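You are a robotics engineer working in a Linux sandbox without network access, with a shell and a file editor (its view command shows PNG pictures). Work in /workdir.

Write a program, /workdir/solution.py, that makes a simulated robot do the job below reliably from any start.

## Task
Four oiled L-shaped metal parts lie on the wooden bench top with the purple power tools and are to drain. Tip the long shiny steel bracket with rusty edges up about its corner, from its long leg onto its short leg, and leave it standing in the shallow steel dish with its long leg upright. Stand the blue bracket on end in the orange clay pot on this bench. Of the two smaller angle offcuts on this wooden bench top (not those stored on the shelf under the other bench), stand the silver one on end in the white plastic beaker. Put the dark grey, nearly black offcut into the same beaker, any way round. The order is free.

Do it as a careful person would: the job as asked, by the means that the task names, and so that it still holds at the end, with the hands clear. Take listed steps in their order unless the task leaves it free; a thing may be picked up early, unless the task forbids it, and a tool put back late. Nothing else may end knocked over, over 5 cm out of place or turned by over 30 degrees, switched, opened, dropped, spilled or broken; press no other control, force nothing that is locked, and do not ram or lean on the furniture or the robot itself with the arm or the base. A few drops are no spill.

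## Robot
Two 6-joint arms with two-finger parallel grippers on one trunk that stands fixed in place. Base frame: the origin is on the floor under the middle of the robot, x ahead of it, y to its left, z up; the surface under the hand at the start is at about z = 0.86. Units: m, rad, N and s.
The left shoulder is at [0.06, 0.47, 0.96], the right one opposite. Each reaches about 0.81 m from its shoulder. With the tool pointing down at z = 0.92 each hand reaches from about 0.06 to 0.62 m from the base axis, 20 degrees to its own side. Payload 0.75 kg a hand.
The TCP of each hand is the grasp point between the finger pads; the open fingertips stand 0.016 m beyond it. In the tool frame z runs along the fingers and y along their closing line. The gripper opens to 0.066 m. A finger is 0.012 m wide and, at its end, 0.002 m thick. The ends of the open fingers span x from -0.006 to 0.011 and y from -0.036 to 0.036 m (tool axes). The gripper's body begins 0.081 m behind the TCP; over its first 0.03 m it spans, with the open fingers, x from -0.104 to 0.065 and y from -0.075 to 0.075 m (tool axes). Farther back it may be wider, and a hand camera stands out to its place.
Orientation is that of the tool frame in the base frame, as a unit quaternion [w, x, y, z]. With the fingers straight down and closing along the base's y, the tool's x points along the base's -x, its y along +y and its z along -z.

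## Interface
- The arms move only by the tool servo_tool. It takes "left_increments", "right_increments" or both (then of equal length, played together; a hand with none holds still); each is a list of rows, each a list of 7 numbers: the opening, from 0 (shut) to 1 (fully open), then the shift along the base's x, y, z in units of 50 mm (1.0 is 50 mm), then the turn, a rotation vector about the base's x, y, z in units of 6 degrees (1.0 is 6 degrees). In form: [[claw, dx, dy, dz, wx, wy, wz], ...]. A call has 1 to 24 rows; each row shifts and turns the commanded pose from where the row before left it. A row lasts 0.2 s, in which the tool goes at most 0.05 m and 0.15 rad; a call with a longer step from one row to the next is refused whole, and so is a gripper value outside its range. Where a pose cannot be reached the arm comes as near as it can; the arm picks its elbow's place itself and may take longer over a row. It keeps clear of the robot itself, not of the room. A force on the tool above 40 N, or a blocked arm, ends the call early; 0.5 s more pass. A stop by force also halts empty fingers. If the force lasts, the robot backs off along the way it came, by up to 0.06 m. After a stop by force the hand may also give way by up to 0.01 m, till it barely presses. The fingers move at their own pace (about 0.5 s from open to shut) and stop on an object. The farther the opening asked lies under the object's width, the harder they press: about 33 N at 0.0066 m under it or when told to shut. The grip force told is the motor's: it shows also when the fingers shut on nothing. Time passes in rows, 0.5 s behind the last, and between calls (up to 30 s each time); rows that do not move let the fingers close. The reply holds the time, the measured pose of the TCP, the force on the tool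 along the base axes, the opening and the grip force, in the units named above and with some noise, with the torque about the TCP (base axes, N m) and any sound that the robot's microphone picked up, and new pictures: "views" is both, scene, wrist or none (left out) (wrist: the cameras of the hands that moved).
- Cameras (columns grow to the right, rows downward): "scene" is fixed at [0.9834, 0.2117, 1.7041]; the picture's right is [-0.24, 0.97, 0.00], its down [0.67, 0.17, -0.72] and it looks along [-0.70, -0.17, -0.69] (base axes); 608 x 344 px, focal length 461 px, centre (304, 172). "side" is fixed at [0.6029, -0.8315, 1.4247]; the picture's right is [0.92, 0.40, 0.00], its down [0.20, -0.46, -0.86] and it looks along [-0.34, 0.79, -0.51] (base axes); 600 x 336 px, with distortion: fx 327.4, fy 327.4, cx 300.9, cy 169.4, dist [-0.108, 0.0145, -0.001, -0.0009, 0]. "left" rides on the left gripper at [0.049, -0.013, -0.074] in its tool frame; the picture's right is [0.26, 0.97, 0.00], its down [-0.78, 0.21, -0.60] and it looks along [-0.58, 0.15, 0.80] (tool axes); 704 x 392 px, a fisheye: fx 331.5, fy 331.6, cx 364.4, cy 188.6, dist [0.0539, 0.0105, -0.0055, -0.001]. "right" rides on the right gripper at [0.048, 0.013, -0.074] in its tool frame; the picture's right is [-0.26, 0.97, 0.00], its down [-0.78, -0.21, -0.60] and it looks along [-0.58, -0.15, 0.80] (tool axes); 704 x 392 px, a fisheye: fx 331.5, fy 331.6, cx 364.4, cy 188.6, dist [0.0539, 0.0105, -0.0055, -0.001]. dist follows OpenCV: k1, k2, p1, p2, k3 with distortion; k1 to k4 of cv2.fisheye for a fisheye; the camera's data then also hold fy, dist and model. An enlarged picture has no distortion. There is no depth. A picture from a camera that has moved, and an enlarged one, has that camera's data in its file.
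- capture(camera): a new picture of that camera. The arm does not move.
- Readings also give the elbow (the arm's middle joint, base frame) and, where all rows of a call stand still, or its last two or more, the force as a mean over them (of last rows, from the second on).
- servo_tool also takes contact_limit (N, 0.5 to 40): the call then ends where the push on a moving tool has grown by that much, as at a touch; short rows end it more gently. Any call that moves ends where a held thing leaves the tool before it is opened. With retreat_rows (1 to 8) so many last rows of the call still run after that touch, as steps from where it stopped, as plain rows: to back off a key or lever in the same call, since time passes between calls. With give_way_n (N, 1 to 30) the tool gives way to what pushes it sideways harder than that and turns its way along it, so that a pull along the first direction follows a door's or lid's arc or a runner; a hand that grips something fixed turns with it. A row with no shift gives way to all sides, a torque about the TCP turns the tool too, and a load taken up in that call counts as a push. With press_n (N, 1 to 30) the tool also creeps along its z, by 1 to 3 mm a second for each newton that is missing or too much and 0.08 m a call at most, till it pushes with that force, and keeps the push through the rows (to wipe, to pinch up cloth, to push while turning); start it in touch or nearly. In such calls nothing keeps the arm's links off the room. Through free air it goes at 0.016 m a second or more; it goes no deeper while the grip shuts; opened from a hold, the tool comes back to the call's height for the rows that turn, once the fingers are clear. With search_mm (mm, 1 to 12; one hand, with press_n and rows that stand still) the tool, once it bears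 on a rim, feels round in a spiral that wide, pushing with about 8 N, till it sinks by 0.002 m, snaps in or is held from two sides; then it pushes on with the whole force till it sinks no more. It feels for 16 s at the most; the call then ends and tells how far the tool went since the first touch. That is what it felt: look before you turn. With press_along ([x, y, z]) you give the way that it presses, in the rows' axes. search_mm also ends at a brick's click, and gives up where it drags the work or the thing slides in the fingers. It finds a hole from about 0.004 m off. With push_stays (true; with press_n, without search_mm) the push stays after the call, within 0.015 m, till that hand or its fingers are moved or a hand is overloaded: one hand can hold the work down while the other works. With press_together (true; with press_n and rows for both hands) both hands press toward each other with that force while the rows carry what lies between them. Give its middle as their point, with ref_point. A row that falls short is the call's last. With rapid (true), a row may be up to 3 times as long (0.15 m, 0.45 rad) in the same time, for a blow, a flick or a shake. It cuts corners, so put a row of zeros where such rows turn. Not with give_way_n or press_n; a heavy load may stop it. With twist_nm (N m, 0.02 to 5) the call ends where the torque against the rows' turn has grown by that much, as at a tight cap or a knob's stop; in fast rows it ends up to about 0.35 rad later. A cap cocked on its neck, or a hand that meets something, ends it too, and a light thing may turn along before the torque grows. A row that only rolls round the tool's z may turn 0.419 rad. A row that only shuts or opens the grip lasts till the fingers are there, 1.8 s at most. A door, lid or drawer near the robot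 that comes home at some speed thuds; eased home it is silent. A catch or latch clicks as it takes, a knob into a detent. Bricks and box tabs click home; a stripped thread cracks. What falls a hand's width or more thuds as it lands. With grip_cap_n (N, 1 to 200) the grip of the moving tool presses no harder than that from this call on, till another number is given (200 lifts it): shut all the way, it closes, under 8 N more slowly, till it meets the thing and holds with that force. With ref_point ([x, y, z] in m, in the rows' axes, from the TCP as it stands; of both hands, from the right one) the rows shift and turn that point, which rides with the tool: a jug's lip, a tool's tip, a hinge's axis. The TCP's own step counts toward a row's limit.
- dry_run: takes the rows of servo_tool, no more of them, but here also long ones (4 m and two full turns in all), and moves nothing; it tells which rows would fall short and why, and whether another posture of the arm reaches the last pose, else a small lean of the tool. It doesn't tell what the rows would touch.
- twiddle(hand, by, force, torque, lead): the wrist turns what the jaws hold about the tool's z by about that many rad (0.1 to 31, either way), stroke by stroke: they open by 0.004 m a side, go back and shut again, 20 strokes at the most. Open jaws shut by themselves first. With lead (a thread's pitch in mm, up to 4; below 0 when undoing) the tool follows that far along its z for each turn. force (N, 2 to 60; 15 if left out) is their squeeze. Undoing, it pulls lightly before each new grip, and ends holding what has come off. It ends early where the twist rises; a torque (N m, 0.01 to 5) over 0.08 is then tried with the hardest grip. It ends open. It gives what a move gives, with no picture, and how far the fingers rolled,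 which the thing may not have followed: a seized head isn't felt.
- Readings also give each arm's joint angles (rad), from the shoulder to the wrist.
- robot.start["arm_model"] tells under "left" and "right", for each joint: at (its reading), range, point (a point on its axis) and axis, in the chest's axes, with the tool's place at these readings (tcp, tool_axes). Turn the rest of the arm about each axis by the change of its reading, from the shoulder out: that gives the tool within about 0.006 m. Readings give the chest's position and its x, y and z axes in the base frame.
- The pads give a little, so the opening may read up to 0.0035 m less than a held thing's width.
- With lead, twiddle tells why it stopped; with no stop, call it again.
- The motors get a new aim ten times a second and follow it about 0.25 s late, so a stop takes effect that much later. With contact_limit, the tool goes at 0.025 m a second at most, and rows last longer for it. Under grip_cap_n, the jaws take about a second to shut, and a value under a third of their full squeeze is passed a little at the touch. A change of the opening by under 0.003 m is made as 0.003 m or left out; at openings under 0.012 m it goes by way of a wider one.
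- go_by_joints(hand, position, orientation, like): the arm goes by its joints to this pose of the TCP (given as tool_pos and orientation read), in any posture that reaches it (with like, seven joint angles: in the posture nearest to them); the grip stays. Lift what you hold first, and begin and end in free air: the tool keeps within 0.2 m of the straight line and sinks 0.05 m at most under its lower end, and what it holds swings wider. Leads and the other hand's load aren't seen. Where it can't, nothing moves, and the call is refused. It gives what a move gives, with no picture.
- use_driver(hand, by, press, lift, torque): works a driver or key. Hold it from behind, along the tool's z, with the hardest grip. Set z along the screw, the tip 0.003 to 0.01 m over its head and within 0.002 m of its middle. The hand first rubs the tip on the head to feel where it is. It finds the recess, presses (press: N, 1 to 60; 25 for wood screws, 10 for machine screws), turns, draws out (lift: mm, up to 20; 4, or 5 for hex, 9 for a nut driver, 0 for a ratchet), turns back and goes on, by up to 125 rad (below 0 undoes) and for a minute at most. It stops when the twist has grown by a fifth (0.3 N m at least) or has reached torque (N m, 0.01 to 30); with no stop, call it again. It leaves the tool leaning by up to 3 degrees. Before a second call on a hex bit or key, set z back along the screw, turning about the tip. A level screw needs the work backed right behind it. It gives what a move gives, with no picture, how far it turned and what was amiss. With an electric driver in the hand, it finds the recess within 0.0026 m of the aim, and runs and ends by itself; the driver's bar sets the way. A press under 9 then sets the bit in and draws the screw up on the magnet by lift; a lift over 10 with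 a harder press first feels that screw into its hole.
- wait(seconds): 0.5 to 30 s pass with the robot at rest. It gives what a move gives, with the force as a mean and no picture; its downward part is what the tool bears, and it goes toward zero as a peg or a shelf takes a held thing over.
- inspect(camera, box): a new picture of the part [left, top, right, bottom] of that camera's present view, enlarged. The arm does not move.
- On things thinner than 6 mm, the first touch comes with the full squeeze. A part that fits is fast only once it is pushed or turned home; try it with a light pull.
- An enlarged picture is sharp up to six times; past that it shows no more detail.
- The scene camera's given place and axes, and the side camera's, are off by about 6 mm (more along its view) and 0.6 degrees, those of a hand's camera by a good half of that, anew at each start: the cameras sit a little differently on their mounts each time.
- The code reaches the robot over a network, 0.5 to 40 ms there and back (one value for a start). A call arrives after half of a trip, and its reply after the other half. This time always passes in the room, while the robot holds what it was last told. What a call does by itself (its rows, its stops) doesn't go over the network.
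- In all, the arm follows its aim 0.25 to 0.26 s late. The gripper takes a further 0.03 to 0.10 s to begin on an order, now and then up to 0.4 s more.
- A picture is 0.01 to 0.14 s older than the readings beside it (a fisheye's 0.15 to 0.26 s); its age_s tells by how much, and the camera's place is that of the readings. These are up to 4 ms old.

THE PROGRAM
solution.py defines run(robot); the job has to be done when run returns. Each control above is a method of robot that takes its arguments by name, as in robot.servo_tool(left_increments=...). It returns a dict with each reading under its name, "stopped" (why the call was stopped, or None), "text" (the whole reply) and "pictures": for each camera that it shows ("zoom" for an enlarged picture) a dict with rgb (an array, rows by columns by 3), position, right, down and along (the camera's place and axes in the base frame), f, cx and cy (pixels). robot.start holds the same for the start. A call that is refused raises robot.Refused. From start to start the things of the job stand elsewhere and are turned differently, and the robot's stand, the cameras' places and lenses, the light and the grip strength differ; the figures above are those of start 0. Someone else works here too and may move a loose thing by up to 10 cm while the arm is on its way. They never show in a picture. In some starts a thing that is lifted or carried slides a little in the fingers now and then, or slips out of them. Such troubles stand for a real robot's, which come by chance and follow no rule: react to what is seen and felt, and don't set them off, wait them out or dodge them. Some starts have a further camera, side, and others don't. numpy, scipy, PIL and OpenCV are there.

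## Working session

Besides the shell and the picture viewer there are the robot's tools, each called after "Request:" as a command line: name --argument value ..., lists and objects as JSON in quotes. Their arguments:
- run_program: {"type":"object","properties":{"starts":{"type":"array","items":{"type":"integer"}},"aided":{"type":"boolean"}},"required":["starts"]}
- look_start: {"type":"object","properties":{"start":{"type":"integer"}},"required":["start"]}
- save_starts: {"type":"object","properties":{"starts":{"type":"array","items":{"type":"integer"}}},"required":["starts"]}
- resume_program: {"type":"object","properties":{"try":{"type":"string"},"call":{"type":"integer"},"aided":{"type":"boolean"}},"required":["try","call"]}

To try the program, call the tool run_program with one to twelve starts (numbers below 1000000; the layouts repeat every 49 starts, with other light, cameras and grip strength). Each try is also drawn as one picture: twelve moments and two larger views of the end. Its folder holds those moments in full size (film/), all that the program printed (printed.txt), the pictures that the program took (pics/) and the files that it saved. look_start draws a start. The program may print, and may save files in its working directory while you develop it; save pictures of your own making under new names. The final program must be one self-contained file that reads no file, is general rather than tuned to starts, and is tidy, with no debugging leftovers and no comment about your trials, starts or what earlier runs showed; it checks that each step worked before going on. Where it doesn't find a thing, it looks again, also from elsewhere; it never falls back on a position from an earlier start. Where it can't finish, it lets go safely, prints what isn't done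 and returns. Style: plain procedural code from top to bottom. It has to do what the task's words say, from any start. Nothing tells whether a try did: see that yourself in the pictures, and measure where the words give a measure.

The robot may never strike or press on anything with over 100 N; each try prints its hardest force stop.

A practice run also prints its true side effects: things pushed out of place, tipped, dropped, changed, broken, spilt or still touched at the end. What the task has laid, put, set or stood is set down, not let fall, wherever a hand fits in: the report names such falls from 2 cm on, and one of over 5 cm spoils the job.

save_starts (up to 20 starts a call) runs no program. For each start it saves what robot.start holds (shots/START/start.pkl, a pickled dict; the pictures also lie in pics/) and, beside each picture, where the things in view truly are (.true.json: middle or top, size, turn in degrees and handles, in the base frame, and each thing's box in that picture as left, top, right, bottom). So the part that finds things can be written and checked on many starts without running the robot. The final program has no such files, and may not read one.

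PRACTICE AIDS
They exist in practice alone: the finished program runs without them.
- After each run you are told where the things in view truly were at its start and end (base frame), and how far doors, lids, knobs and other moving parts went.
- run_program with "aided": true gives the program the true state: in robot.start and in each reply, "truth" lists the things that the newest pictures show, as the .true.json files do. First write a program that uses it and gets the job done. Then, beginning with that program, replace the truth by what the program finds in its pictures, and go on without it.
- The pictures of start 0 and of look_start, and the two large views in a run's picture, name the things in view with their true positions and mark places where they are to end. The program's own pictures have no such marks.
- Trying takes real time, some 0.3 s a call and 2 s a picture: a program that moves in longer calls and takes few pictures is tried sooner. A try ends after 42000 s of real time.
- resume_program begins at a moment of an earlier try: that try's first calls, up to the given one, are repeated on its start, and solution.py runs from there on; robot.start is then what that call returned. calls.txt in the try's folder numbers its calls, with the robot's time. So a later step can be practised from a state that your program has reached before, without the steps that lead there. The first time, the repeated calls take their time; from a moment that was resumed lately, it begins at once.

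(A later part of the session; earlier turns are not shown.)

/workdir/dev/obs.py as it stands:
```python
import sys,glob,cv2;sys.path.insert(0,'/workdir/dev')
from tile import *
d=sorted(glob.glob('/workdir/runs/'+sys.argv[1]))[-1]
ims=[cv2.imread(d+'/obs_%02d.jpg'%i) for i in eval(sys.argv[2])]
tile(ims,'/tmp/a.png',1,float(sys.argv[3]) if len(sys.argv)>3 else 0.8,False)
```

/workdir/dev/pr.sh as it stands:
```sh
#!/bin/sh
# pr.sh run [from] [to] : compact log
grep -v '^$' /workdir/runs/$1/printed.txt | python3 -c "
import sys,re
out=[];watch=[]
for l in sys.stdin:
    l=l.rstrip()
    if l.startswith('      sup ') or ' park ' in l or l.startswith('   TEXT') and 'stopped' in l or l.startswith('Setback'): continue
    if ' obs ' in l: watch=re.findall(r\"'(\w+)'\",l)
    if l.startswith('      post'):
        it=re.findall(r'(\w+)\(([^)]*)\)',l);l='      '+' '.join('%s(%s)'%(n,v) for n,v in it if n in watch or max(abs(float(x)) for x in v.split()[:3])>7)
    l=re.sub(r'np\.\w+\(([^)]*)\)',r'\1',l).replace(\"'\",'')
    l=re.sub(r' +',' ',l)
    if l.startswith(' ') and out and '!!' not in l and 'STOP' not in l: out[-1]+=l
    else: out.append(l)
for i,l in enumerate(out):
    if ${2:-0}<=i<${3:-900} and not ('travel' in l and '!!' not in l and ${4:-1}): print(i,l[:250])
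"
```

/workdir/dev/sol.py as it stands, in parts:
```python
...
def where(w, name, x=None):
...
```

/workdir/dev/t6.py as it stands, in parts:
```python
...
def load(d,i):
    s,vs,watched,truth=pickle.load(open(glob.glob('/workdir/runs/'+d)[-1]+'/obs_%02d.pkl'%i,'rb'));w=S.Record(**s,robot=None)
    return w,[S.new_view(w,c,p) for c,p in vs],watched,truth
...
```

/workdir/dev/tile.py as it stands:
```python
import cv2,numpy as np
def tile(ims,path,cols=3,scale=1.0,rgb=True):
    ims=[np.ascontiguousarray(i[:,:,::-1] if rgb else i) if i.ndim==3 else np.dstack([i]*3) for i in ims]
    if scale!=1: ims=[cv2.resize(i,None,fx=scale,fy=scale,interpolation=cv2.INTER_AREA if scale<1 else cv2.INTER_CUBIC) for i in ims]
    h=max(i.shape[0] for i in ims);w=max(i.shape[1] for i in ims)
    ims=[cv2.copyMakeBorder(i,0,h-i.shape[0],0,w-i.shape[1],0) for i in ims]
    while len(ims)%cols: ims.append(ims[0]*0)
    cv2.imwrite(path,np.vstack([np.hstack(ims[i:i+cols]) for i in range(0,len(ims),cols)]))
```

```bash
cd /workdir; sh dev/pr.sh 017_start121 55 100 | cut -c1-260; sh dev/pr.sh 017_start118 12 45 | cut -c1-220
```

```text
55 [118 t162] obs 17 [steel] cpu 0.5 2.28/0.88 steel(-0 -0 0 y-0) corner [ 489 -267 0]
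56 [119 t164] settle right off [0.7 1.1 0.1] lag [0.7 1.2 0.2] w 0.0621 F [4.2, 4.7, 6.4] calls-> 119
57 [119 t164] touch_down right off [1. 0.9 4.6] lag [ 0.3 -0.1 1. ] w 0.0621 F [-1.2, 0.2, 7.5] calls-> 125
58 [126 t174] tip_up tip steel right c4.7
59 [130 t177] obs 18 [steel] cpu 0.5 1.94/0.80 steel(0 0 -0 t33/33) corner [ 490 -275 0] grip [134 0 6] up 57
60 [134 t181] obs 19 [steel] MOVED [dish] cpu 0.9 1.56/0.79 dish(1 1 -1) steel(1 0 0 t66/66) corner [ 490 -278 0] grip [135 -1 6] up 24
61 [138 t185] obs 20 [steel] cpu 0.4 1.57/0.83 steel(1 1 1 t90/90) corner [ 490 -277 0] grip [135 0 6] up 0
62 [143 t188] obs 21 [steel] MOVED [dish] cpu 0.9 1.57/0.84 dish(1 1 -1) steel(1 1 1 t90/90) corner [ 486 -282 17] grip [135 0 6] up 2
63 [143 t188] stand_in_cup tip steel right c4.7
65 [147 t192] obs 22 [steel, dish] cpu 0.4 1.54/0.82 0.79/0.88 dish(1 1 -1) steel(1 1 2 t90/90) corner [ 468 -361 47] grip [134 0 5] up 0
66 [148 t194] settle right off [1.3 0. 2.1] lag [ 1.3 -0.1 2.1] w 0.0394 F [1.8, -0.7, 1.4] calls-> 148
67 [151 t194] obs 23 [steel, dish] cpu 0.4 1.58/0.83 0.78/0.94 dish(1 0 -1) steel(1 1 1 t90/90) corner [ 470 -365 42] grip [134 0 5] up 0
68 [152 t196] settle right off [-0.1 0.5 0.4] lag [-0.1 0.2 0.4] w 0.0394 F [4.2, 0.0, 2.4] calls-> 152
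69 [152 t196] touch_down right off [0.7 1.1 0.6] lag [0.7 0.6 1. ] w 0.0394 F [-4.2, 0.0, 3.6] calls-> 161
70 [161 t204] let_go right
71 [166 t210] check_cup right dish steel
73 [170 t213] obs 24 [dish, steel] cpu 0.4 0.95/0.94 1.34/0.79 dish(1 1 -1) steel(1 0 1 t90/90) up 1
74 [170 t213] next_plan cpu 5 {opening: 0.032, then: 1.508}
75 [170 t213] pick shift blue left c2.3
78 [176 t230] obs 25 [blue] cpu 1.3 0.74/0.62 blue(1 2 1 y0) corner [564 192 0]
79 [177 t232] settle left off [-0. -0.7 0.4] lag [ 0. -0.7 0.4] w 0.0319 F [-24.8, 14.9, -4.7] calls-> 178
80 [181 t233] obs 26 [blue] cpu 1.2 0.70/0.67 blue(1 2 1 y0) corner [564 191 0]
81 [182 t236] settle left off [ 0.5 1.3 -0.8] lag [ 0.6 1.1 -0.9] w 0.0319 F [6.7, -3.1, 6.5] calls-> 183
82 [188 t241] obs 27 [blue] cpu 0.4 0.65/0.79 blue(1 2 1 y0 t1/1) corner [562 192 41] grip [ 3 2 18]
83 [188 t241] lay_down shift blue left c2.3
85 [192 t245] obs 28 [blue] cpu 0.4 0.74/0.84 blue(1 2 1 y0 t1/1) corner [416 136 48] grip [ 3 1 19]
86 [193 t248] settle left off [1.1 0.3 0.6] lag [1.1 0.2 0.8] w 0.0046 F [5.3, -3.5, 5.0] calls-> 193
87 [193 t248] touch_down left off [ 0.7 -0.3 0.4] lag [-0.4 -0.7 1. ] w 0.0046 F [1.7, -1.7, 5.4] calls-> 202
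88 [202 t256] let_go left
89 [210 t263] obs 29 [blue] cpu 0.4 0.90/0.78 blue(0 1 1 y0) corner [417 135 0]
90 [210 t263] next_plan cpu 0 {opening: 0.062, slide: 0.0, facing: 1, first: -0.175, last: -1.047}
91 [210 t263] pick tip blue left c1.5
93 [214 t268] obs 30 [blue] cpu 0.4 0.79/0.72 blue(0 1 1 y0) corner [417 135 0]
94 [215 t270] settle left off [-0.5 -0.6 -1.3] lag [-0.5 -0.6 -1.3] w 0.0618 F [-19.3, 16.2, -3.0] calls-> 216
95 [219 t271] obs 31 [blue] cpu 0.4 0.64/0.73 blue(-0 2 1 y0) corner [417 135 0]
96 [220 t272] settle left off [ 0.1 -1.4 1.6] lag [ 0.1 -1.5 1.5] w 0.0618 F [4.1, -4.4, 6.0] calls-> 220
97 [220 t272] touch_down left off [ 0.4 -1.3 0.3] lag [0.3 0.1 1. ] w 0.0621 F [-4.1, 2.1, 7.9] calls-> 229
98 [230 t285] tip_up tip blue left c1.5
99 [234 t287] obs 32 [blue] cpu 0.4 0.57/0.75 blue(0 2 1 t31/30) corner [413 134 0] grip [91 0 1] up 59
12 [20 t46] pick tip steel right c0.7
15 [25 t57] obs 4 [steel] cpu 0.8 2.60/0.74 steel(0 -1 1 y-0) corner [ 328 -126 0]
16 [26 t60] settle right off [0.8 0.5 0.8] lag [-0.4 0.8 0.6] w 0.0619 F [-2.1, 0.7, 7.6] calls-> 26
17 [29 t60] obs 5 [steel] cpu 0.8 2.07/0.87 steel(0 -1 1 y-1) corner [ 329 -126 0]
18 [30 t63] settle right off [-0.9 -1.3 -0.7] lag [-0.9 -0.8 -0.3] w 0.0619 F [4.3, 7.5, -7.2] calls-> 31
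19 [31 t64] touch_down right off [0.5 0.7 2.4] lag [1.2 2. 0.7] w 0.0622 F [0.1, 1.1, 2.5] calls-> 38
20 [39 t74] tip_up tip steel right c0.7
21 [43 t78] obs 6 [steel] cpu 0.9 1.74/0.86 steel(0 -1 1 t34/34) corner [ 330 -127 0] grip [130 0 7] up 56
22  STOPPED call 44 stopped in row 20 (right hand): the held thing left the tool; the commanded pose is now the measured one
23  !! tip_up: stopped in row 20 (right hand): the held thing left the tool; the commanded pose is now the measured one
24 [44 t84] get_clear
25 [46 t87] seek steel
27 [51 t91] obs 7 [] cpu 0.6 
28 [51 t91] next_plan cpu 1 {opening: 0.062, slide: 0.0, facing: -1, first: -0.698, last: -0.175}
29 [51 t91] pick tip steel right c1.0
31 [56 t104] obs 8 [steel] cpu 0.6 2.18/0.84 steel(0 -2 1 y-1) corner [ 327 -129 0]
32 [57 t106] settle right off [-0. -1.1 -1. ] lag [ 0. -1.1 -0.9] w 0.0617 F [-0.8, 11.0, -4.3] calls-> 58
33 [61 t108] obs 9 [steel] cpu 0.6 1.73/0.93 steel(0 -2 1 y-1) corner [ 327 -129 0]
34 [62 t110] settle right off [ 0.1 1.5 -1.1] lag [0.3 0.8 0. ] w 0.0617 F [0.0, 1.7, 6.6] calls-> 62
35 [62 t110] touch_down right off [-0.2 3.3 2.6] lag [-0.2 1.7 0.5] w 0.0613 F [-0.4, 2.8, 2.8] calls-> 68
36 [69 t120] tip_up tip steel right c1.0
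37 [73 t124] obs 10 [steel] cpu 0.7 1.63/0.92 steel(1 -2 1 t33/33) corner [ 327 -125 0] grip [131 1 9] up 57
38 [77 t128] obs 11 [steel] cpu 0.7 1.95/0.78 steel(2 -1 1 t64/63) corner [ 329 -122 0] grip [134 0 11] up 26
39 [81 t133] obs 12 [steel] cpu 0.8 1.63/0.72 steel(2 -2 1 t91/91) corner [ 328 -124 1] grip [133 1 11] up 1
40 [86 t137] obs 13 [steel] cpu 0.7 1.67/0.69 steel(1 -2 0 t92/91) corner [ 328 -126 24] grip [134 1 12] up 2
41 [86 t137] stand_in_cup tip steel right c1.0
43 [90 t141] obs 14 [steel, dish] cpu 0.6 1.75/0.70 0.75/0.98 dish(0 -2 -1) steel(1 -1 1 t90/90) corner [ 315 -362 46] grip [138 1 11] up 0
44 [91 t143] settle right off [ 1.1 -0.2 0.1] lag [ 1.3 -0.2 0.2] w 0.0397 F [-1.5, 1.2, 3.0] calls-> 91
```

```bash
cd /workdir; cat dev/devrun.py | head -150; cat dev/wrapper.py; cat dev/sum.sh
```

```text
import sys;sys.path.insert(0,'/workdir/dev')
import numpy as np,pickle,time,copy,cv2,traceback,json,os
import sol as S, viz
NM={'gate bracket':'steel','powder coated bracket':'blue','steel parts dish':'dish','clay pot':'pot','plastic beaker':'beaker','angle offcut':'off'}
OPT=json.load(open('/workdir/dev/opt.json'))
class Proxy:
    def __init__(s,r): s._r=r;s.start=r.start;s.Refused=r.Refused;s.n=0;s.t=0;s.truth={};s.log=[];s.note(r.start)
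    def note(s,r):
        s.t=r.get('t',s.t)
        if r.get('pictures') and 'truth' in r: s.fresh=[t for t in r['truth'] if t['name'] in NM and t['centre'][2]>0.8];s.acc+=s.fresh
    acc=[]
    def __getattr__(s,k):
        f=getattr(s._r,k)
        def g(**kw):
            r=f(**kw);s.n+=1;s.note(r);s.log.append((s.n,k,kw,{a:b for a,b in r.items() if a not in('pictures','truth')}))
            if r.get('stopped'): print('   STOPPED call',s.n,r['stopped'])
            extra=[l for l in r.get('text','').split('\n') if l and not l.startswith(('left','right','t:','chest','stops so'))]
            if extra and k=='servo_tool': print('   TEXT',s.n,' / '.join(extra)[:300])
            return r
        return g
def errs(w,acc):
    out=[]
    for n in w.things:
        if n=='bench': continue
        F=S.where(w,n);c=S.apply(F,S.middle_of(n)) if n in S.PARTS else S.middle(w,n)
        ts=[t for t in acc if NM[t['name']]==(n if n not in('silver','dark') else 'off')]
        if not ts: continue
        t=min(ts,key=lambda t:np.linalg.norm(np.array(t['centre'])-c));e=(c-t['centre'])*1000
        s='%s(%.0f %.0f %.0f'%(n,*e)
        if n in S.PARTS:
            ax=S.long_axis(n,F)
            if abs(ax[2])<0.5: s+=' y%.0f'%((np.degrees(np.arctan2(ax[1],ax[0]))-t['yaw']+90)%180-90)
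            if t['tilt'] or abs(F[2,2])<0.999: s+=' t%.0f/%d'%(np.degrees(np.arccos(np.clip(F[2,2],-1,1))),t['tilt'])
        out.append(s+')')
    return ' '.join(out)
def snap(w):
    d={k:v for k,v in vars(w).items() if k!='robot'};d['reply']={k:v for k,v in w.reply.items() if k not in('pictures','truth')};return copy.deepcopy(d)
def run(robot):
    R=Proxy(robot)
    if OPT.get('noside') and int(round(sum(robot.start['left_tool_pos'])*1e4))%OPT['noside']==0: print('NOSIDE');R.start=dict(R.start,pictures={k:v for k,v in R.start['pictures'].items() if k!='side'})
    cnt=[0];t0=time.time()
    def wrap(name):
        f=getattr(S,name)
        def g(w,*a,**k):
            d=[x if isinstance(x,str) else ('%s %s %s c%.1f'%(x.kind,x.name,x.hand,x.cost) if hasattr(x,'kind') else None) for x in a]
            print('[%d t%.0f] %s'%(R.n,R.t,name),*[x for x in d if x]);t=time.process_time()
            try: r=f(w,*a,**k)
            except S.Setback as e: print('    !! %s: %s'%(name,e));raise
            if name in('settle','touch_down','travel'):
                h=a[0];T=a[1];P=a[2] if len(a)>2 and isinstance(a[2],np.ndarray) else S.FINGERTIP
                print('      off',np.round((S.apply(S.where(w,h),P)-S.apply(T,P))*1000,1),'lag',np.round(S.lag(w,h,P)*1000,1),'w %.4f'%w.reply[h+'_width'],'F',w.reply[h+'_wrist_force'],'calls->',R.n)
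            if name=='next_plan': print('      cpu %.0f'%(time.process_time()-t), {k:(np.round(v,3) if np.ndim(v)==0 and not isinstance(v,str) else v) for k,v in vars(r).items() if np.ndim(v)==0 and k in('first','last','slide','facing','opening','then')} if r else None)
            return r
        setattr(S,name,g)
    for n in OPT['wrap']:
        if hasattr(S,n): wrap(n)
    obs=S.observe;tv=S.take_views
    def take_views(*a,**k): R.acc=[];return tv(*a,**k)
    def observe(w,views,watched=(),*a,**k):
        i=cnt[0];cnt[0]+=1;t=time.process_time();pre=errs(w,R.acc)
        pickle.dump((snap(w),[(v.camera,v.picture) for v in views],watched,R.acc),open('obs_%02d.pkl'%i,'wb'))
        moved.clear()
        try: obs(w,views,watched,*a,**k)
        finally:
            print('[%d t%.0f] obs %d'%(R.n,R.t,i),list(watched),*(['MOVED',moved] if moved else []),'cpu %.1f'%(time.process_time()-t),' '.join('%.2f/%.2f'%S.support(w,views,n) for n in watched if n in w.things))
            if R.acc: print('      post',errs(w,R.acc))
            for n in watched:
                if n in S.BRACKETS and n in w.things and R.acc:
                    F=S.where(w,n);ts=[t for t in R.acc if NM[t['name']]==n]
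                    if ts and w.things[n].hand or ts and S.height_of(n,F)<.004: print('      corner',np.round((ts[-1]['centre']-F[:3,:3]@S.middle_of(n)-S.BENCH_Z*S.UP)*1000).astype(int),*(['grip',np.round(S.apply(S.grip_on(w,n),S.FINGERTIP)*1000).astype(int)] if w.things[n].hand else []))
                if n in S.PARTS and n in w.things and abs(S.long_axis(n,S.where(w,n))[2])>.3: print('      up %.0f'%np.degrees(np.arccos(min(1,abs(S.long_axis(n,S.where(w,n))[2])))))
            viz.tile([viz.draw(w,v) for v in views],'obs_%02d.jpg'%i,3)
    moved=[];bp=S.better_pose
    def better_pose(w,views,name,watched):
        r=bp(w,views,name,watched)
        if r is not None: moved.append(name)
        return r
    S.better_pose=better_pose
    S.observe=observe;S.take_views=take_views
    try:
        if OPT['mode']=='survey': w=S.new_world(R);S.survey(w);print('final',errs(w,R.start.get('truth') and [t for t in R.start['truth'] if t['name'] in NM and t['centre'][2]>0.8] or []));print({k:np.round(w.x[S.SLOT[k]]*(1000 if 'joints' not in k else 57.3),1) for k in S.SPREAD if k not in S.COLOUR})
        elif OPT['mode']=='resume':
            import t6
            w,V,wa,_=t6.load(*OPT['from']);obs(w,V,wa);w.robot=R;w.reply=robot.start
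            for h,a in w.arms.items(): a.__dict__.setdefault('push',a.slack)
            exec(OPT['do'],dict(vars(S),w=w))
        else: S.run(R)
    except Exception: print(traceback.format_exc())
    pickle.dump(R.log,open('log.pkl','wb'))
    print('END calls',R.n,'t',R.t,'real %.0f'%(time.time()-t0),'\n'*3000)
import sys; sys.path.insert(0,'/workdir/dev')
from devrun import run
#!/bin/sh
# compact summary of runs: sh dev/sum.sh 016
for d in /workdir/runs/$1_start*; do b=$(basename $d); echo "== $b"; sh /workdir/dev/pr.sh $b 0 3000 | grep -E 'NOSIDE|STOP|!!|\] pick|MOVED|Not done|END|TEXT|Trace|Error' | sed -E 's/ (pot|beaker|dish|silver|dark|blue|steel)\([^)]*\)//g; s/the commanded pose.*//; s/ cpu [0-9.]+//' | cut -c1-130 | awk '/\] pick/{printf "%s:%s %s %s %s; ",$1,$5,$6,substr($7,1,1),$8; p=1; next}{if(p)print ""; p=0; print}'; done
```

```bash
cd /workdir; export OMP_NUM_THREADS=1 OPENBLAS_NUM_THREADS=1; cat > /tmp/q.py <<'EOF'
import sys,pickle,numpy as np
sys.path.insert(0,'/workdir/dev')
import sol as S,t6
for i in range(15,25):
    d,v,wa,acc=pickle.load(open(f'/workdir/runs/017_start121/obs_{i:02d}.pkl','rb'))
    w,V,wa,_=t6.load('017_start121',i)
    print(i,[ (t['name'][:11],np.round(t['centre'],3).tolist(),t['tilt']) for t in acc if t['name'] in('steel parts dish','gate bracket')][:2], 'est',np.round(S.where(w,'dish')[:3,3],3), 'tool',np.round(S.where(w,'right')[:3,3],3))
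EOF
python /tmp/q.py; python dev/obs.py 017_start121 '[17,18,19,20,21]' 0.6
```

```text
15 [('gate bracke', [0.466, -0.191, 0.885], 0), ('steel parts', [0.475, -0.361, 0.876], 0)] est [ 0.476 -0.36   0.86 ] tool [ 0.286 -0.541  1.189]
16 [('gate bracke', [0.466, -0.191, 0.885], 0), ('steel parts', [0.475, -0.361, 0.876], 0)] est [ 0.476 -0.36   0.86 ] tool [ 0.453 -0.14   0.94 ]
17 [('gate bracke', [0.466, -0.191, 0.885], 0), ('steel parts', [0.475, -0.361, 0.876], 0)] est [ 0.475 -0.361  0.86 ] tool [ 0.45  -0.139  0.908]
18 [('gate bracke', [0.475, -0.224, 0.925], 33), ('steel parts', [0.475, -0.361, 0.876], 0)] est [ 0.475 -0.361  0.86 ] tool [ 0.461 -0.174  0.954]
19 [('gate bracke', [0.488, -0.268, 0.943], 66), ('steel parts', [0.474, -0.376, 0.876], 0)] est [ 0.476 -0.361  0.86 ] tool [ 0.48  -0.239  0.998]
20 [('gate bracke', [0.497, -0.301, 0.94], 90), ('steel parts', [0.474, -0.376, 0.876], 0)] est [ 0.475 -0.375  0.86 ] tool [ 0.497 -0.294  1.001]
21 [('gate bracke', [0.495, -0.305, 0.957], 90), ('steel parts', [0.474, -0.385, 0.876], 0)] est [ 0.475 -0.375  0.86 ] tool [ 0.497 -0.299  1.018]
22 [('gate bracke', [0.473, -0.385, 0.987], 90), ('steel parts', [0.473, -0.389, 0.876], 0)] est [ 0.475 -0.384  0.86 ] tool [ 0.474 -0.379  1.048]
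23 [('gate bracke', [0.474, -0.389, 0.982], 90), ('steel parts', [0.473, -0.389, 0.876], 0)] est [ 0.474 -0.388  0.86 ] tool [ 0.474 -0.384  1.043]
24 [('gate bracke', [0.474, -0.39, 0.944], 90), ('steel parts', [0.473, -0.389, 0.876], 0)] est [ 0.474 -0.389  0.86 ] tool [ 0.453 -0.351  1.093]
```

View /tmp/a.png

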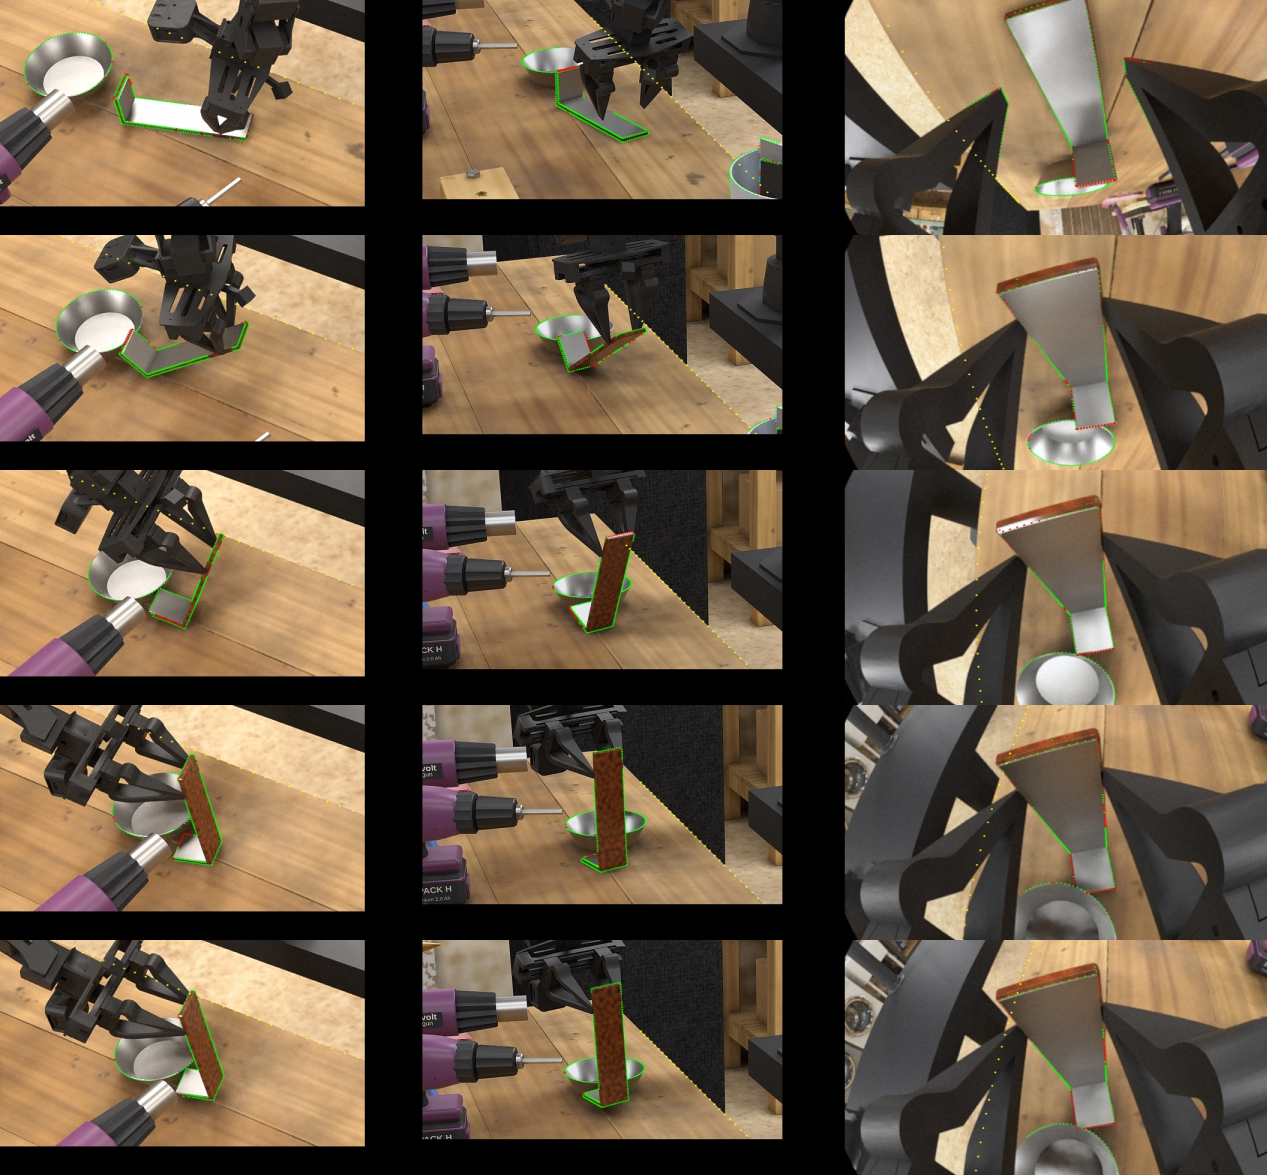

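```bash
cd /workdir; sh dev/pr.sh 017_start111 125 300 | grep -v -E 'settle|let_go' | cut -c1-190
```

```text
125 [210 t346] next_plan cpu 19 {opening: 0.03, then: 2.681}
126 [210 t346] pick shift silver left c4.1
128 [213 t367] obs 35 [silver] cpu 0.4 0.93/0.82 pot(-11 2 0) beaker(-12 2 1) dish(-11 1 -1) steel(-10 3 -3 t90/90) blue(-13 2 2 y1) dark(-12 2 -1 t91/90) silver(-11 2 -0 y0)
130 [217 t370] obs 36 [silver] cpu 0.3 0.76/0.80 pot(-11 2 0) beaker(-12 2 1) dish(-11 1 -1) steel(-10 3 -3 t90/90) blue(-13 2 2 y1) dark(-12 2 -1 t91/90) silver(-11 2 -0 y0)
132  STOPPED call 220 stopped in row 6 (left hand): the held thing left the tool; the commanded pose is now the measured one
133 [220 t376] get_clear
134 [222 t379] seek silver
137 [227 t390] obs 37 [] cpu 0.3 pot(-11 2 0) beaker(-12 2 1) dish(-11 1 -1) steel(-10 3 -3 t90/90) blue(-13 2 2 y1) dark(-12 2 -1 t91/90)
138 [227 t390] next_plan cpu 1 {opening: 0.064, slide: 0.0, facing: 1, first: -0.349, last: -0.524}
139 [227 t390] pick tip silver left c2.6
142 [232 t406] obs 38 [silver] MOVED [silver] cpu 1.7 0.94/0.85 pot(-11 2 0) beaker(-12 2 1) dish(-11 1 -1) steel(-10 3 -3 t90/90) blue(-13 2 2 y1) dark(-12 2 -1 t91/90) silver(-12 2 0 y0)
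143  !! pick: the silver offcut isnt where it was
144 [232 t406] get_clear
145 [233 t409] next_plan cpu 15 {opening: 0.032, then: 3.542}
146 [233 t409] pick shift blue right c4.1
149 [239 t443] obs 39 [blue] cpu 0.3 0.66/0.94 pot(-11 2 0) beaker(-12 2 1) dish(-11 1 -1) steel(-10 3 -3 t90/90) blue(-11 2 2 y1) dark(-12 2 -1 t91/90) silver(-12 2 0 y1) corner [423 -44 0]
151 [244 t446] obs 40 [blue] cpu 0.3 0.62/0.90 pot(-11 2 0) beaker(-12 2 1) dish(-11 1 -1) steel(-10 3 -3 t90/90) blue(-11 2 2 y1) dark(-12 2 -1 t91/90) silver(-12 2 0 y1) corner [423 -44 0]
153 [249 t452] obs 41 [blue] cpu 0.3 0.45/1.00 pot(-11 2 0) beaker(-12 2 1) dish(-11 1 -1) steel(-10 3 -3 t90/90) blue(-11 2 1 y0 t1/1) dark(-12 2 -1 t91/90) silver(-11 2 0 y1) corner [422 -
154 [249 t452] lay_down shift blue right c4.1
156 [252 t455] obs 42 [blue] cpu 0.3 0.44/1.00 pot(-11 2 0) beaker(-12 2 1) dish(-11 1 -1) steel(-10 3 -3 t90/90) blue(-12 2 1 y-0 t0/1) dark(-12 2 -1 t91/90) silver(-12 2 -0 y0) corner [ 35
158 [253 t458] touch_down right off [-0.3 -0.9 0.7] lag [-0.5 0.7 1.1] w 0.0046 F [-1.0, 0.8, 5.9] calls-> 262
160 [269 t474] obs 43 [blue] cpu 0.3 0.62/0.96 pot(-11 2 0) beaker(-12 2 1) dish(-11 1 -1) steel(-10 3 -3 t90/90) blue(-11 2 2 y-0) dark(-12 2 -1 t91/90) silver(-12 2 -0 y0) corner [ 349 -18
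161 [269 t474] next_plan cpu 1 {opening: 0.062, slide: 0.0, facing: 1, first: 0.349, last: -1.047}
162 [269 t474] pick tip blue right c3.4
164 [274 t489] obs 44 [blue] cpu 0.3 0.66/0.98 pot(-11 2 0) beaker(-12 2 1) dish(-11 1 -1) steel(-10 3 -3 t90/90) blue(-11 2 2 y-0) dark(-12 2 -1 t91/90) silver(-12 2 -0 y1) corner [ 349 -18
166 [278 t492] obs 45 [blue] cpu 0.3 0.68/0.97 pot(-11 2 0) beaker(-12 2 1) dish(-11 1 -1) steel(-10 3 -3 t90/90) blue(-11 1 2 y-0) dark(-12 2 -1 t91/90) silver(-12 2 -0 y0) corner [ 349 -18
168 [279 t493] touch_down right off [-0.9 -0.7 -0.3] lag [-0.4 -1.1 1.1] w 0.0619 F [0.2, 0.4, 9.5] calls-> 288
169 [289 t508] tip_up tip blue right c3.4
170 [292 t512] obs 46 [blue] cpu 0.2 0.39/1.00 pot(-11 2 0) beaker(-12 2 1) dish(-11 1 -1) steel(-10 3 -3 t90/90) blue(-10 2 2 t32/32) dark(-12 2 -1 t91/90) silver(-12 2 -0 y0) corner [ 347 
171 [295 t516] obs 47 [blue] cpu 0.2 0.35/0.96 pot(-11 2 0) beaker(-12 2 1) dish(-11 1 -1) steel(-10 3 -3 t90/90) blue(-11 2 3 t61/60) dark(-12 2 -1 t91/90) silver(-12 2 -0 y0) corner [ 348 
172 [298 t522] obs 48 [blue] cpu 0.3 0.27/0.84 pot(-11 2 0) beaker(-12 2 1) dish(-11 1 -1) steel(-10 3 -3 t90/90) blue(-11 1 4 t84/85) dark(-12 2 -1 t91/90) silver(-12 2 -0 y0) corner [ 347 
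173 [301 t523] obs 49 [blue] cpu 0.3 0.21/0.82 pot(-11 2 0) beaker(-12 2 1) dish(-11 1 -1) steel(-10 3 -3 t90/90) blue(-10 1 3 t89/90) dark(-12 2 -1 t91/90) silver(-12 2 0 y0) corner [ 347 -
174 [305 t526] obs 50 [blue] cpu 0.2 0.36/0.85 pot(-11 2 0) beaker(-12 2 1) dish(-11 1 -1) steel(-10 3 -3 t90/90) blue(-10 2 3 t89/89) dark(-12 2 -1 t91/90) silver(-12 2 0 y0) corner [ 346 -
175 [305 t526] stand_in_cup tip blue right c3.4
176  !! stand_in_cup: no way into the clay pot
177 [305 t526] get_clear
178 [307 t529] stand_in_cup tip blue right c3.4
179  !! stand_in_cup: no way into the clay pot
180 [307 t529] get_clear
181 [309 t532] lay_down tip blue right c3.4
183 [314 t546] obs 51 [blue] cpu 0.3 0.56/0.87 pot(-11 2 0) beaker(-12 2 1) dish(-12 1 -1) steel(-10 3 -3 t90/90) blue(-10 3 3 t91/91) dark(-12 2 -1 t91/90) silver(-12 2 0 y0) corner [ 371 -
185 [315 t548] touch_down right off [1.9 0.3 3.1] lag [1.5 2.1 1.1] w 0.0396 F [3.2, 1.0, 1.1] calls-> 322
187 [329 t561] obs 52 [blue] cpu 0.3 0.47/0.97 pot(-11 2 0) beaker(-12 2 1) dish(-12 1 -1) steel(-11 3 -3 t90/90) blue(-12 3 0 t90/90) dark(-12 2 -1 t91/90) silver(-12 2 0 y0) corner [ 374 -
188 [329 t561] next_plan cpu 6 {opening: 0.032, then: 1.687}
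189 [329 t561] pick shift blue right c2.3
191 [332 t573] obs 53 [blue] cpu 0.3 0.51/1.00 pot(-11 2 0) beaker(-12 2 1) dish(-12 1 -1) steel(-10 3 -3 t90/90) blue(-12 3 0 t90/90) dark(-12 2 -1 t91/90) silver(-12 2 -0 y0) corner [ 373 
193 [335 t574] obs 54 [blue] cpu 0.3 0.44/1.00 pot(-11 2 0) beaker(-12 2 1) dish(-12 1 -1) steel(-11 3 -3 t90/90) blue(-12 3 0 t90/90) dark(-12 2 -1 t91/90) silver(-12 2 -0 y0) corner [ 373 
195 [340 t580] obs 55 [blue] cpu 0.2 0.38/1.00 pot(-11 2 0) beaker(-12 2 1) dish(-12 1 -1) steel(-11 3 -3 t90/90) blue(-12 3 1 t90/90) dark(-12 2 -1 t91/90) silver(-12 2 -0 y0) corner [ 372 
196 [340 t580] lay_down shift blue right c2.3
198 [343 t583] obs 56 [blue] cpu 0.3 0.45/0.99 pot(-11 2 0) beaker(-12 2 1) dish(-12 1 -1) steel(-11 3 -3 t90/90) blue(-12 2 2 t90/90) dark(-12 2 -1 t91/90) silver(-12 2 0 y0) corner [ 371 -
200 [344 t585] touch_down right off [-0.2 2. 1.3] lag [0.2 0.7 1.1] w 0.0046 F [-1.8, -1.7, 5.8] calls-> 353
202 [360 t600] obs 57 [blue] cpu 0.3 0.66/0.91 pot(-11 2 0) beaker(-12 2 1) dish(-12 1 -1) steel(-10 3 -3 t90/90) blue(-12 2 0 t90/90) dark(-12 2 -1 t91/90) silver(-12 2 -0 y0) corner [ 371 
203 [360 t600] next_plan cpu 1 {opening: 0.062, slide: 0.0, facing: 1, first: -0.873, last: -0.873}
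204 [360 t600] pick tip blue left c1.7
207 [365 t615] obs 58 [blue] cpu 0.4 0.70/0.95 pot(-11 2 0) beaker(-12 2 1) dish(-12 1 -1) steel(-10 3 -3 t90/90) blue(-12 2 0 t90/90) dark(-12 2 -1 t91/90) silver(-12 2 -0 y0) corner [ 371 
209 [368 t617] obs 59 [blue] cpu 0.4 0.70/0.96 pot(-11 2 0) beaker(-12 2 1) dish(-11 1 -1) steel(-10 3 -3 t90/90) blue(-12 2 0 t90/90) dark(-12 2 -1 t91/90) silver(-12 2 -0 y0) corner [ 371 
211 [371 t623] tip_up tip blue left c1.7
212 [374 t624] obs 60 [blue] cpu 0.3 0.54/0.98 pot(-11 2 0) beaker(-12 2 1) dish(-11 1 -1) steel(-10 3 -3 t90/90) blue(-12 2 1 t89/90) dark(-12 2 -1 t91/90) silver(-12 2 -0 y0) corner [ 371 
213 [377 t626] obs 61 [blue] cpu 0.3 0.55/0.98 pot(-11 2 0) beaker(-12 2 1) dish(-11 1 -1) steel(-10 3 -3 t90/90) blue(-12 2 1 t89/89) dark(-12 2 -1 t91/90) silver(-12 2 -0 y0) corner [ 371 
214 [380 t627] obs 62 [blue] cpu 0.3 0.55/0.97 pot(-11 2 0) beaker(-12 2 1) dish(-11 1 -1) steel(-10 3 -3 t90/90) blue(-11 2 1 t90/90) dark(-12 2 -1 t91/90) silver(-12 2 -0 y0) corner [ 370 
215 [384 t630] obs 63 [blue] cpu 0.3 0.54/0.99 pot(-11 2 0) beaker(-12 2 1) dish(-11 1 -1) steel(-10 3 -3 t90/90) blue(-11 3 0 t89/89) dark(-12 2 -1 t91/90) silver(-12 2 -0 y0) corner [ 367 
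216 [384 t630] stand_in_cup tip blue left c1.7
218  STOPPED call 385 stopped in row 4 (left hand): the held thing left the tool; the commanded pose is now the measured one
219  !! travel: stopped in row 4 (left hand): the held thing left the tool; the commanded pose is now the measured one
220  !! stand_in_cup: stopped in row 4 (left hand): the held thing left the tool; the commanded pose is now the measured one
221 [385 t632] get_clear
222 [387 t636] seek blue
225 [394 t655] obs 64 [] cpu 0.3 pot(-11 2 0) beaker(-12 2 1) dish(-11 1 -1) steel(-11 3 -3 t90/90) dark(-12 2 -1 t91/90) silver(-12 2 -0 y0)
226 [394 t655] next_plan cpu 1 {opening: 0.062, slide: 0.0, facing: 1, first: -0.524, last: -1.047}
227 [394 t655] pick tip blue right c4.6
229 [398 t664] obs 65 [blue] cpu 0.3 0.52/0.99 pot(-11 2 0) beaker(-12 2 1) dish(-11 1 -1) steel(-11 3 -3 t90/90) dark(-12 2 -1 t91/90) silver(-12 2 -0 y0) blue(-12 2 1 y-0) corner [360 -97 
231 [402 t667] obs 66 [blue] cpu 0.3 0.19/0.98 pot(-11 2 0) beaker(-12 2 1) dish(-11 1 -1) steel(-11 3 -3 t90/90) dark(-12 2 -1 t91/90) silver(-12 2 -0 y0) blue(-12 1 1 y-0) corner [360 -97 
233 [404 t669] touch_down right off [-0.3 0.5 0.2] lag [0.7 0. 1. ] w 0.0623 F [-1.6, 0.9, 8.1] calls-> 412
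234 [413 t681] tip_up tip blue right c4.6
235  STOPPED call 414 stopped in row 7 (right hand): the held thing left the tool; the commanded pose is now the measured one
236  !! tip_up: stopped in row 7 (right hand): the held thing left the tool; the commanded pose is now the measured one
237 [414 t684] get_clear
238 [416 t687] seek blue
240 [420 t692] obs 67 [] cpu 0.3 pot(-11 2 0) beaker(-12 2 1) dish(-11 1 -1) steel(-11 3 -3 t90/90) dark(-12 2 -1 t91/90) silver(-12 2 -0 y0)
241 [420 t692] next_plan cpu 6 {opening: 0.032, then: 2.337}
242 [420 t692] pick shift blue right c2.9
244 [425 t711] obs 68 [blue] cpu 0.3 0.58/0.93 pot(-11 2 0) beaker(-12 2 1) dish(-11 1 -1) steel(-10 3 -3 t90/90) dark(-12 2 -1 t91/90) silver(-12 2 -0 y0) blue(-12 2 1 y-0) corner [353 -96 
246 [428 t713] obs 69 [blue] cpu 0.2 0.49/1.00 pot(-11 2 0) beaker(-12 2 1) dish(-11 1 -1) steel(-10 3 -3 t90/90) dark(-12 2 -1 t91/90) silver(-12 2 -0 y0) blue(-12 2 1 y-0) corner [353 -96 
248 [433 t718] obs 70 [blue] cpu 0.2 0.51/0.98 pot(-11 2 0) beaker(-12 2 1) dish(-11 1 -1) steel(-10 3 -3 t90/90) dark(-12 2 -1 t91/90) silver(-12 2 -0 y0) blue(-13 2 2 y0 t0/1) corner [352 
249 [433 t718] lay_down shift blue right c2.9
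251 [438 t732] obs 71 [blue] cpu 0.3 0.41/0.99 pot(-11 2 0) beaker(-12 2 1) dish(-11 1 -1) steel(-10 3 -3 t90/90) dark(-12 2 -1 t91/90) silver(-12 2 -0 y0) blue(-11 2 2 y1 t1/1) corner [370 
253 [439 t734] touch_down right off [-0.7 2. 2. ] lag [1.2 0.9 1. ] w 0.0046 F [0.7, 2.5, 6.4] calls-> 446
255 [453 t748] obs 72 [blue] cpu 0.3 0.66/0.97 pot(-11 2 0) beaker(-12 2 1) dish(-11 1 -1) steel(-10 3 -3 t90/90) dark(-12 2 -1 t91/90) silver(-12 2 -0 y0) blue(-12 2 1 y0) corner [367 -5 -1
256 [453 t748] next_plan cpu 1 {opening: 0.062, slide: 0.0, facing: 1, first: -0.524, last: -0.873}
257 [453 t748] pick tip blue left c2.3
260 [459 t765] obs 73 [blue] cpu 0.3 0.61/0.93 pot(-11 2 0) beaker(-12 2 1) dish(-11 1 -1) steel(-10 3 -3 t90/90) dark(-12 2 -1 t91/90) silver(-11 2 -0 y0) blue(-12 1 1 y-0) corner [368 -5 -
262 [462 t767] obs 74 [blue] cpu 0.3 0.46/0.97 pot(-11 2 0) beaker(-12 2 1) dish(-11 1 -1) steel(-10 3 -3 t90/90) dark(-12 2 -1 t91/90) silver(-11 2 -0 y0) blue(-12 1 1 y0) corner [367 -5 -1
264 [463 t768] touch_down left off [-0. -0.5 -0.5] lag [0.8 0.5 1. ] w 0.0619 F [-2.8, 3.5, 7.5] calls-> 472
265 [473 t780] tip_up tip blue left c2.3
266  STOPPED call 474 stopped in row 8 (left hand): the held thing left the tool; the commanded pose is now the measured one
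267  !! tip_up: stopped in row 8 (left hand): the held thing left the tool; the commanded pose is now the measured one
268 [474 t784] get_clear
269 [476 t786] seek blue
272 [482 t800] obs 75 [] cpu 0.3 pot(-11 2 0) beaker(-12 2 1) dish(-11 1 -1) steel(-10 3 -3 t90/90) dark(-12 2 -1 t91/90) silver(-11 2 -0 y0)
273 [482 t800] next_plan cpu 12 {opening: 0.032, then: 3.435}
274 [482 t800] pick shift blue left c3.7
277 [487 t825] obs 76 [blue] cpu 0.3 0.63/0.96 pot(-11 2 -0) beaker(-12 2 1) dish(-11 1 -1) steel(-10 3 -3 t90/90) dark(-12 2 -1 t91/90) silver(-11 2 -0 y0) blue(-12 2 1 y0) corner [369 0 -1
279 [490 t826] obs 77 [blue] cpu 0.3 0.66/0.96 pot(-11 2 -0) beaker(-12 2 1) dish(-11 1 -1) steel(-10 3 -3 t90/90) dark(-12 2 -1 t91/90) silver(-12 2 -0 y0) blue(-12 2 1 y-0) corner [369 0 -
281 [496 t833] obs 78 [blue] cpu 0.3 0.51/1.00 pot(-11 2 -0) beaker(-12 2 1) dish(-11 1 -1) steel(-10 3 -3 t90/90) dark(-12 2 -1 t91/90) silver(-12 2 -0 y0) blue(-11 2 1 y-0 t1/1) corner [36
282 [496 t833] lay_down shift blue left c3.7
284 [499 t835] obs 79 [blue] cpu 0.3 0.52/1.00 pot(-11 2 -0) beaker(-12 2 1) dish(-11 1 -1) steel(-10 3 -3 t90/90) dark(-12 2 -1 t91/90) silver(-12 2 -0 y0) blue(-11 2 1 y0) corner [341 29 4
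286 [500 t838] touch_down left off [-0.5 -1. 0.2] lag [ 0.6 -1.6 1. ] w 0.0046 F [-1.6, 1.4, 4.9] calls-> 510
288 [517 t854] obs 80 [blue] cpu 0.3 0.60/0.95 pot(-11 2 -0) beaker(-12 2 1) dish(-11 1 -1) steel(-10 3 -3 t90/90) dark(-12 2 -1 t91/90) silver(-12 2 -0 y0) blue(-12 2 1 y1) corner [339 27 -
289 [517 t854] next_plan cpu 1 {opening: 0.062, slide: 0.0, facing: -1, first: 0.349, last: 0.873}
290 [517 t854] pick tip blue left c3.4
292 [520 t859] obs 81 [blue] cpu 0.4 0.45/0.99 pot(-11 2 -0) beaker(-12 2 1) dish(-11 1 -1) steel(-10 3 -4 t90/90) dark(-12 2 -1 t91/90) silver(-12 2 -0 y0) blue(-13 2 1 y1) corner [339 27 -
294 [523 t861] obs 82 [blue] cpu 0.3 0.41/1.00 pot(-11 2 -0) beaker(-12 2 1) dish(-11 1 -1) steel(-10 3 -4 t90/90) dark(-12 2 -1 t91/90) silver(-12 2 -0 y1) blue(-13 2 1 y1) corner [339 27 -
296 [524 t863] touch_down left off [-0. -0.4 0.7] lag [-0.2 0.2 1.1] w 0.0621 F [-4.0, 8.3, 8.5] calls-> 533
297 [534 t875] tip_up tip blue left c3.4
298 [537 t877] obs 83 [blue] cpu 0.3 0.39/1.00 pot(-11 2 -0) beaker(-12 2 1) dish(-11 1 -1) steel(-10 3 -4 t90/90) dark(-12 2 -1 t91/90) silver(-12 2 -0 y1) blue(-12 2 1 y0 t29/29) corner [3
299 [540 t880] obs 84 [blue] cpu 0.3 0.40/0.99 pot(-11 2 -0) beaker(-12 2 1) dish(-11 1 -1) steel(-10 3 -4 t90/90) dark(-12 2 -1 t91/90) silver(-11 2 -0 y1) blue(-12 2 1 t59/59) corner [336 
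```

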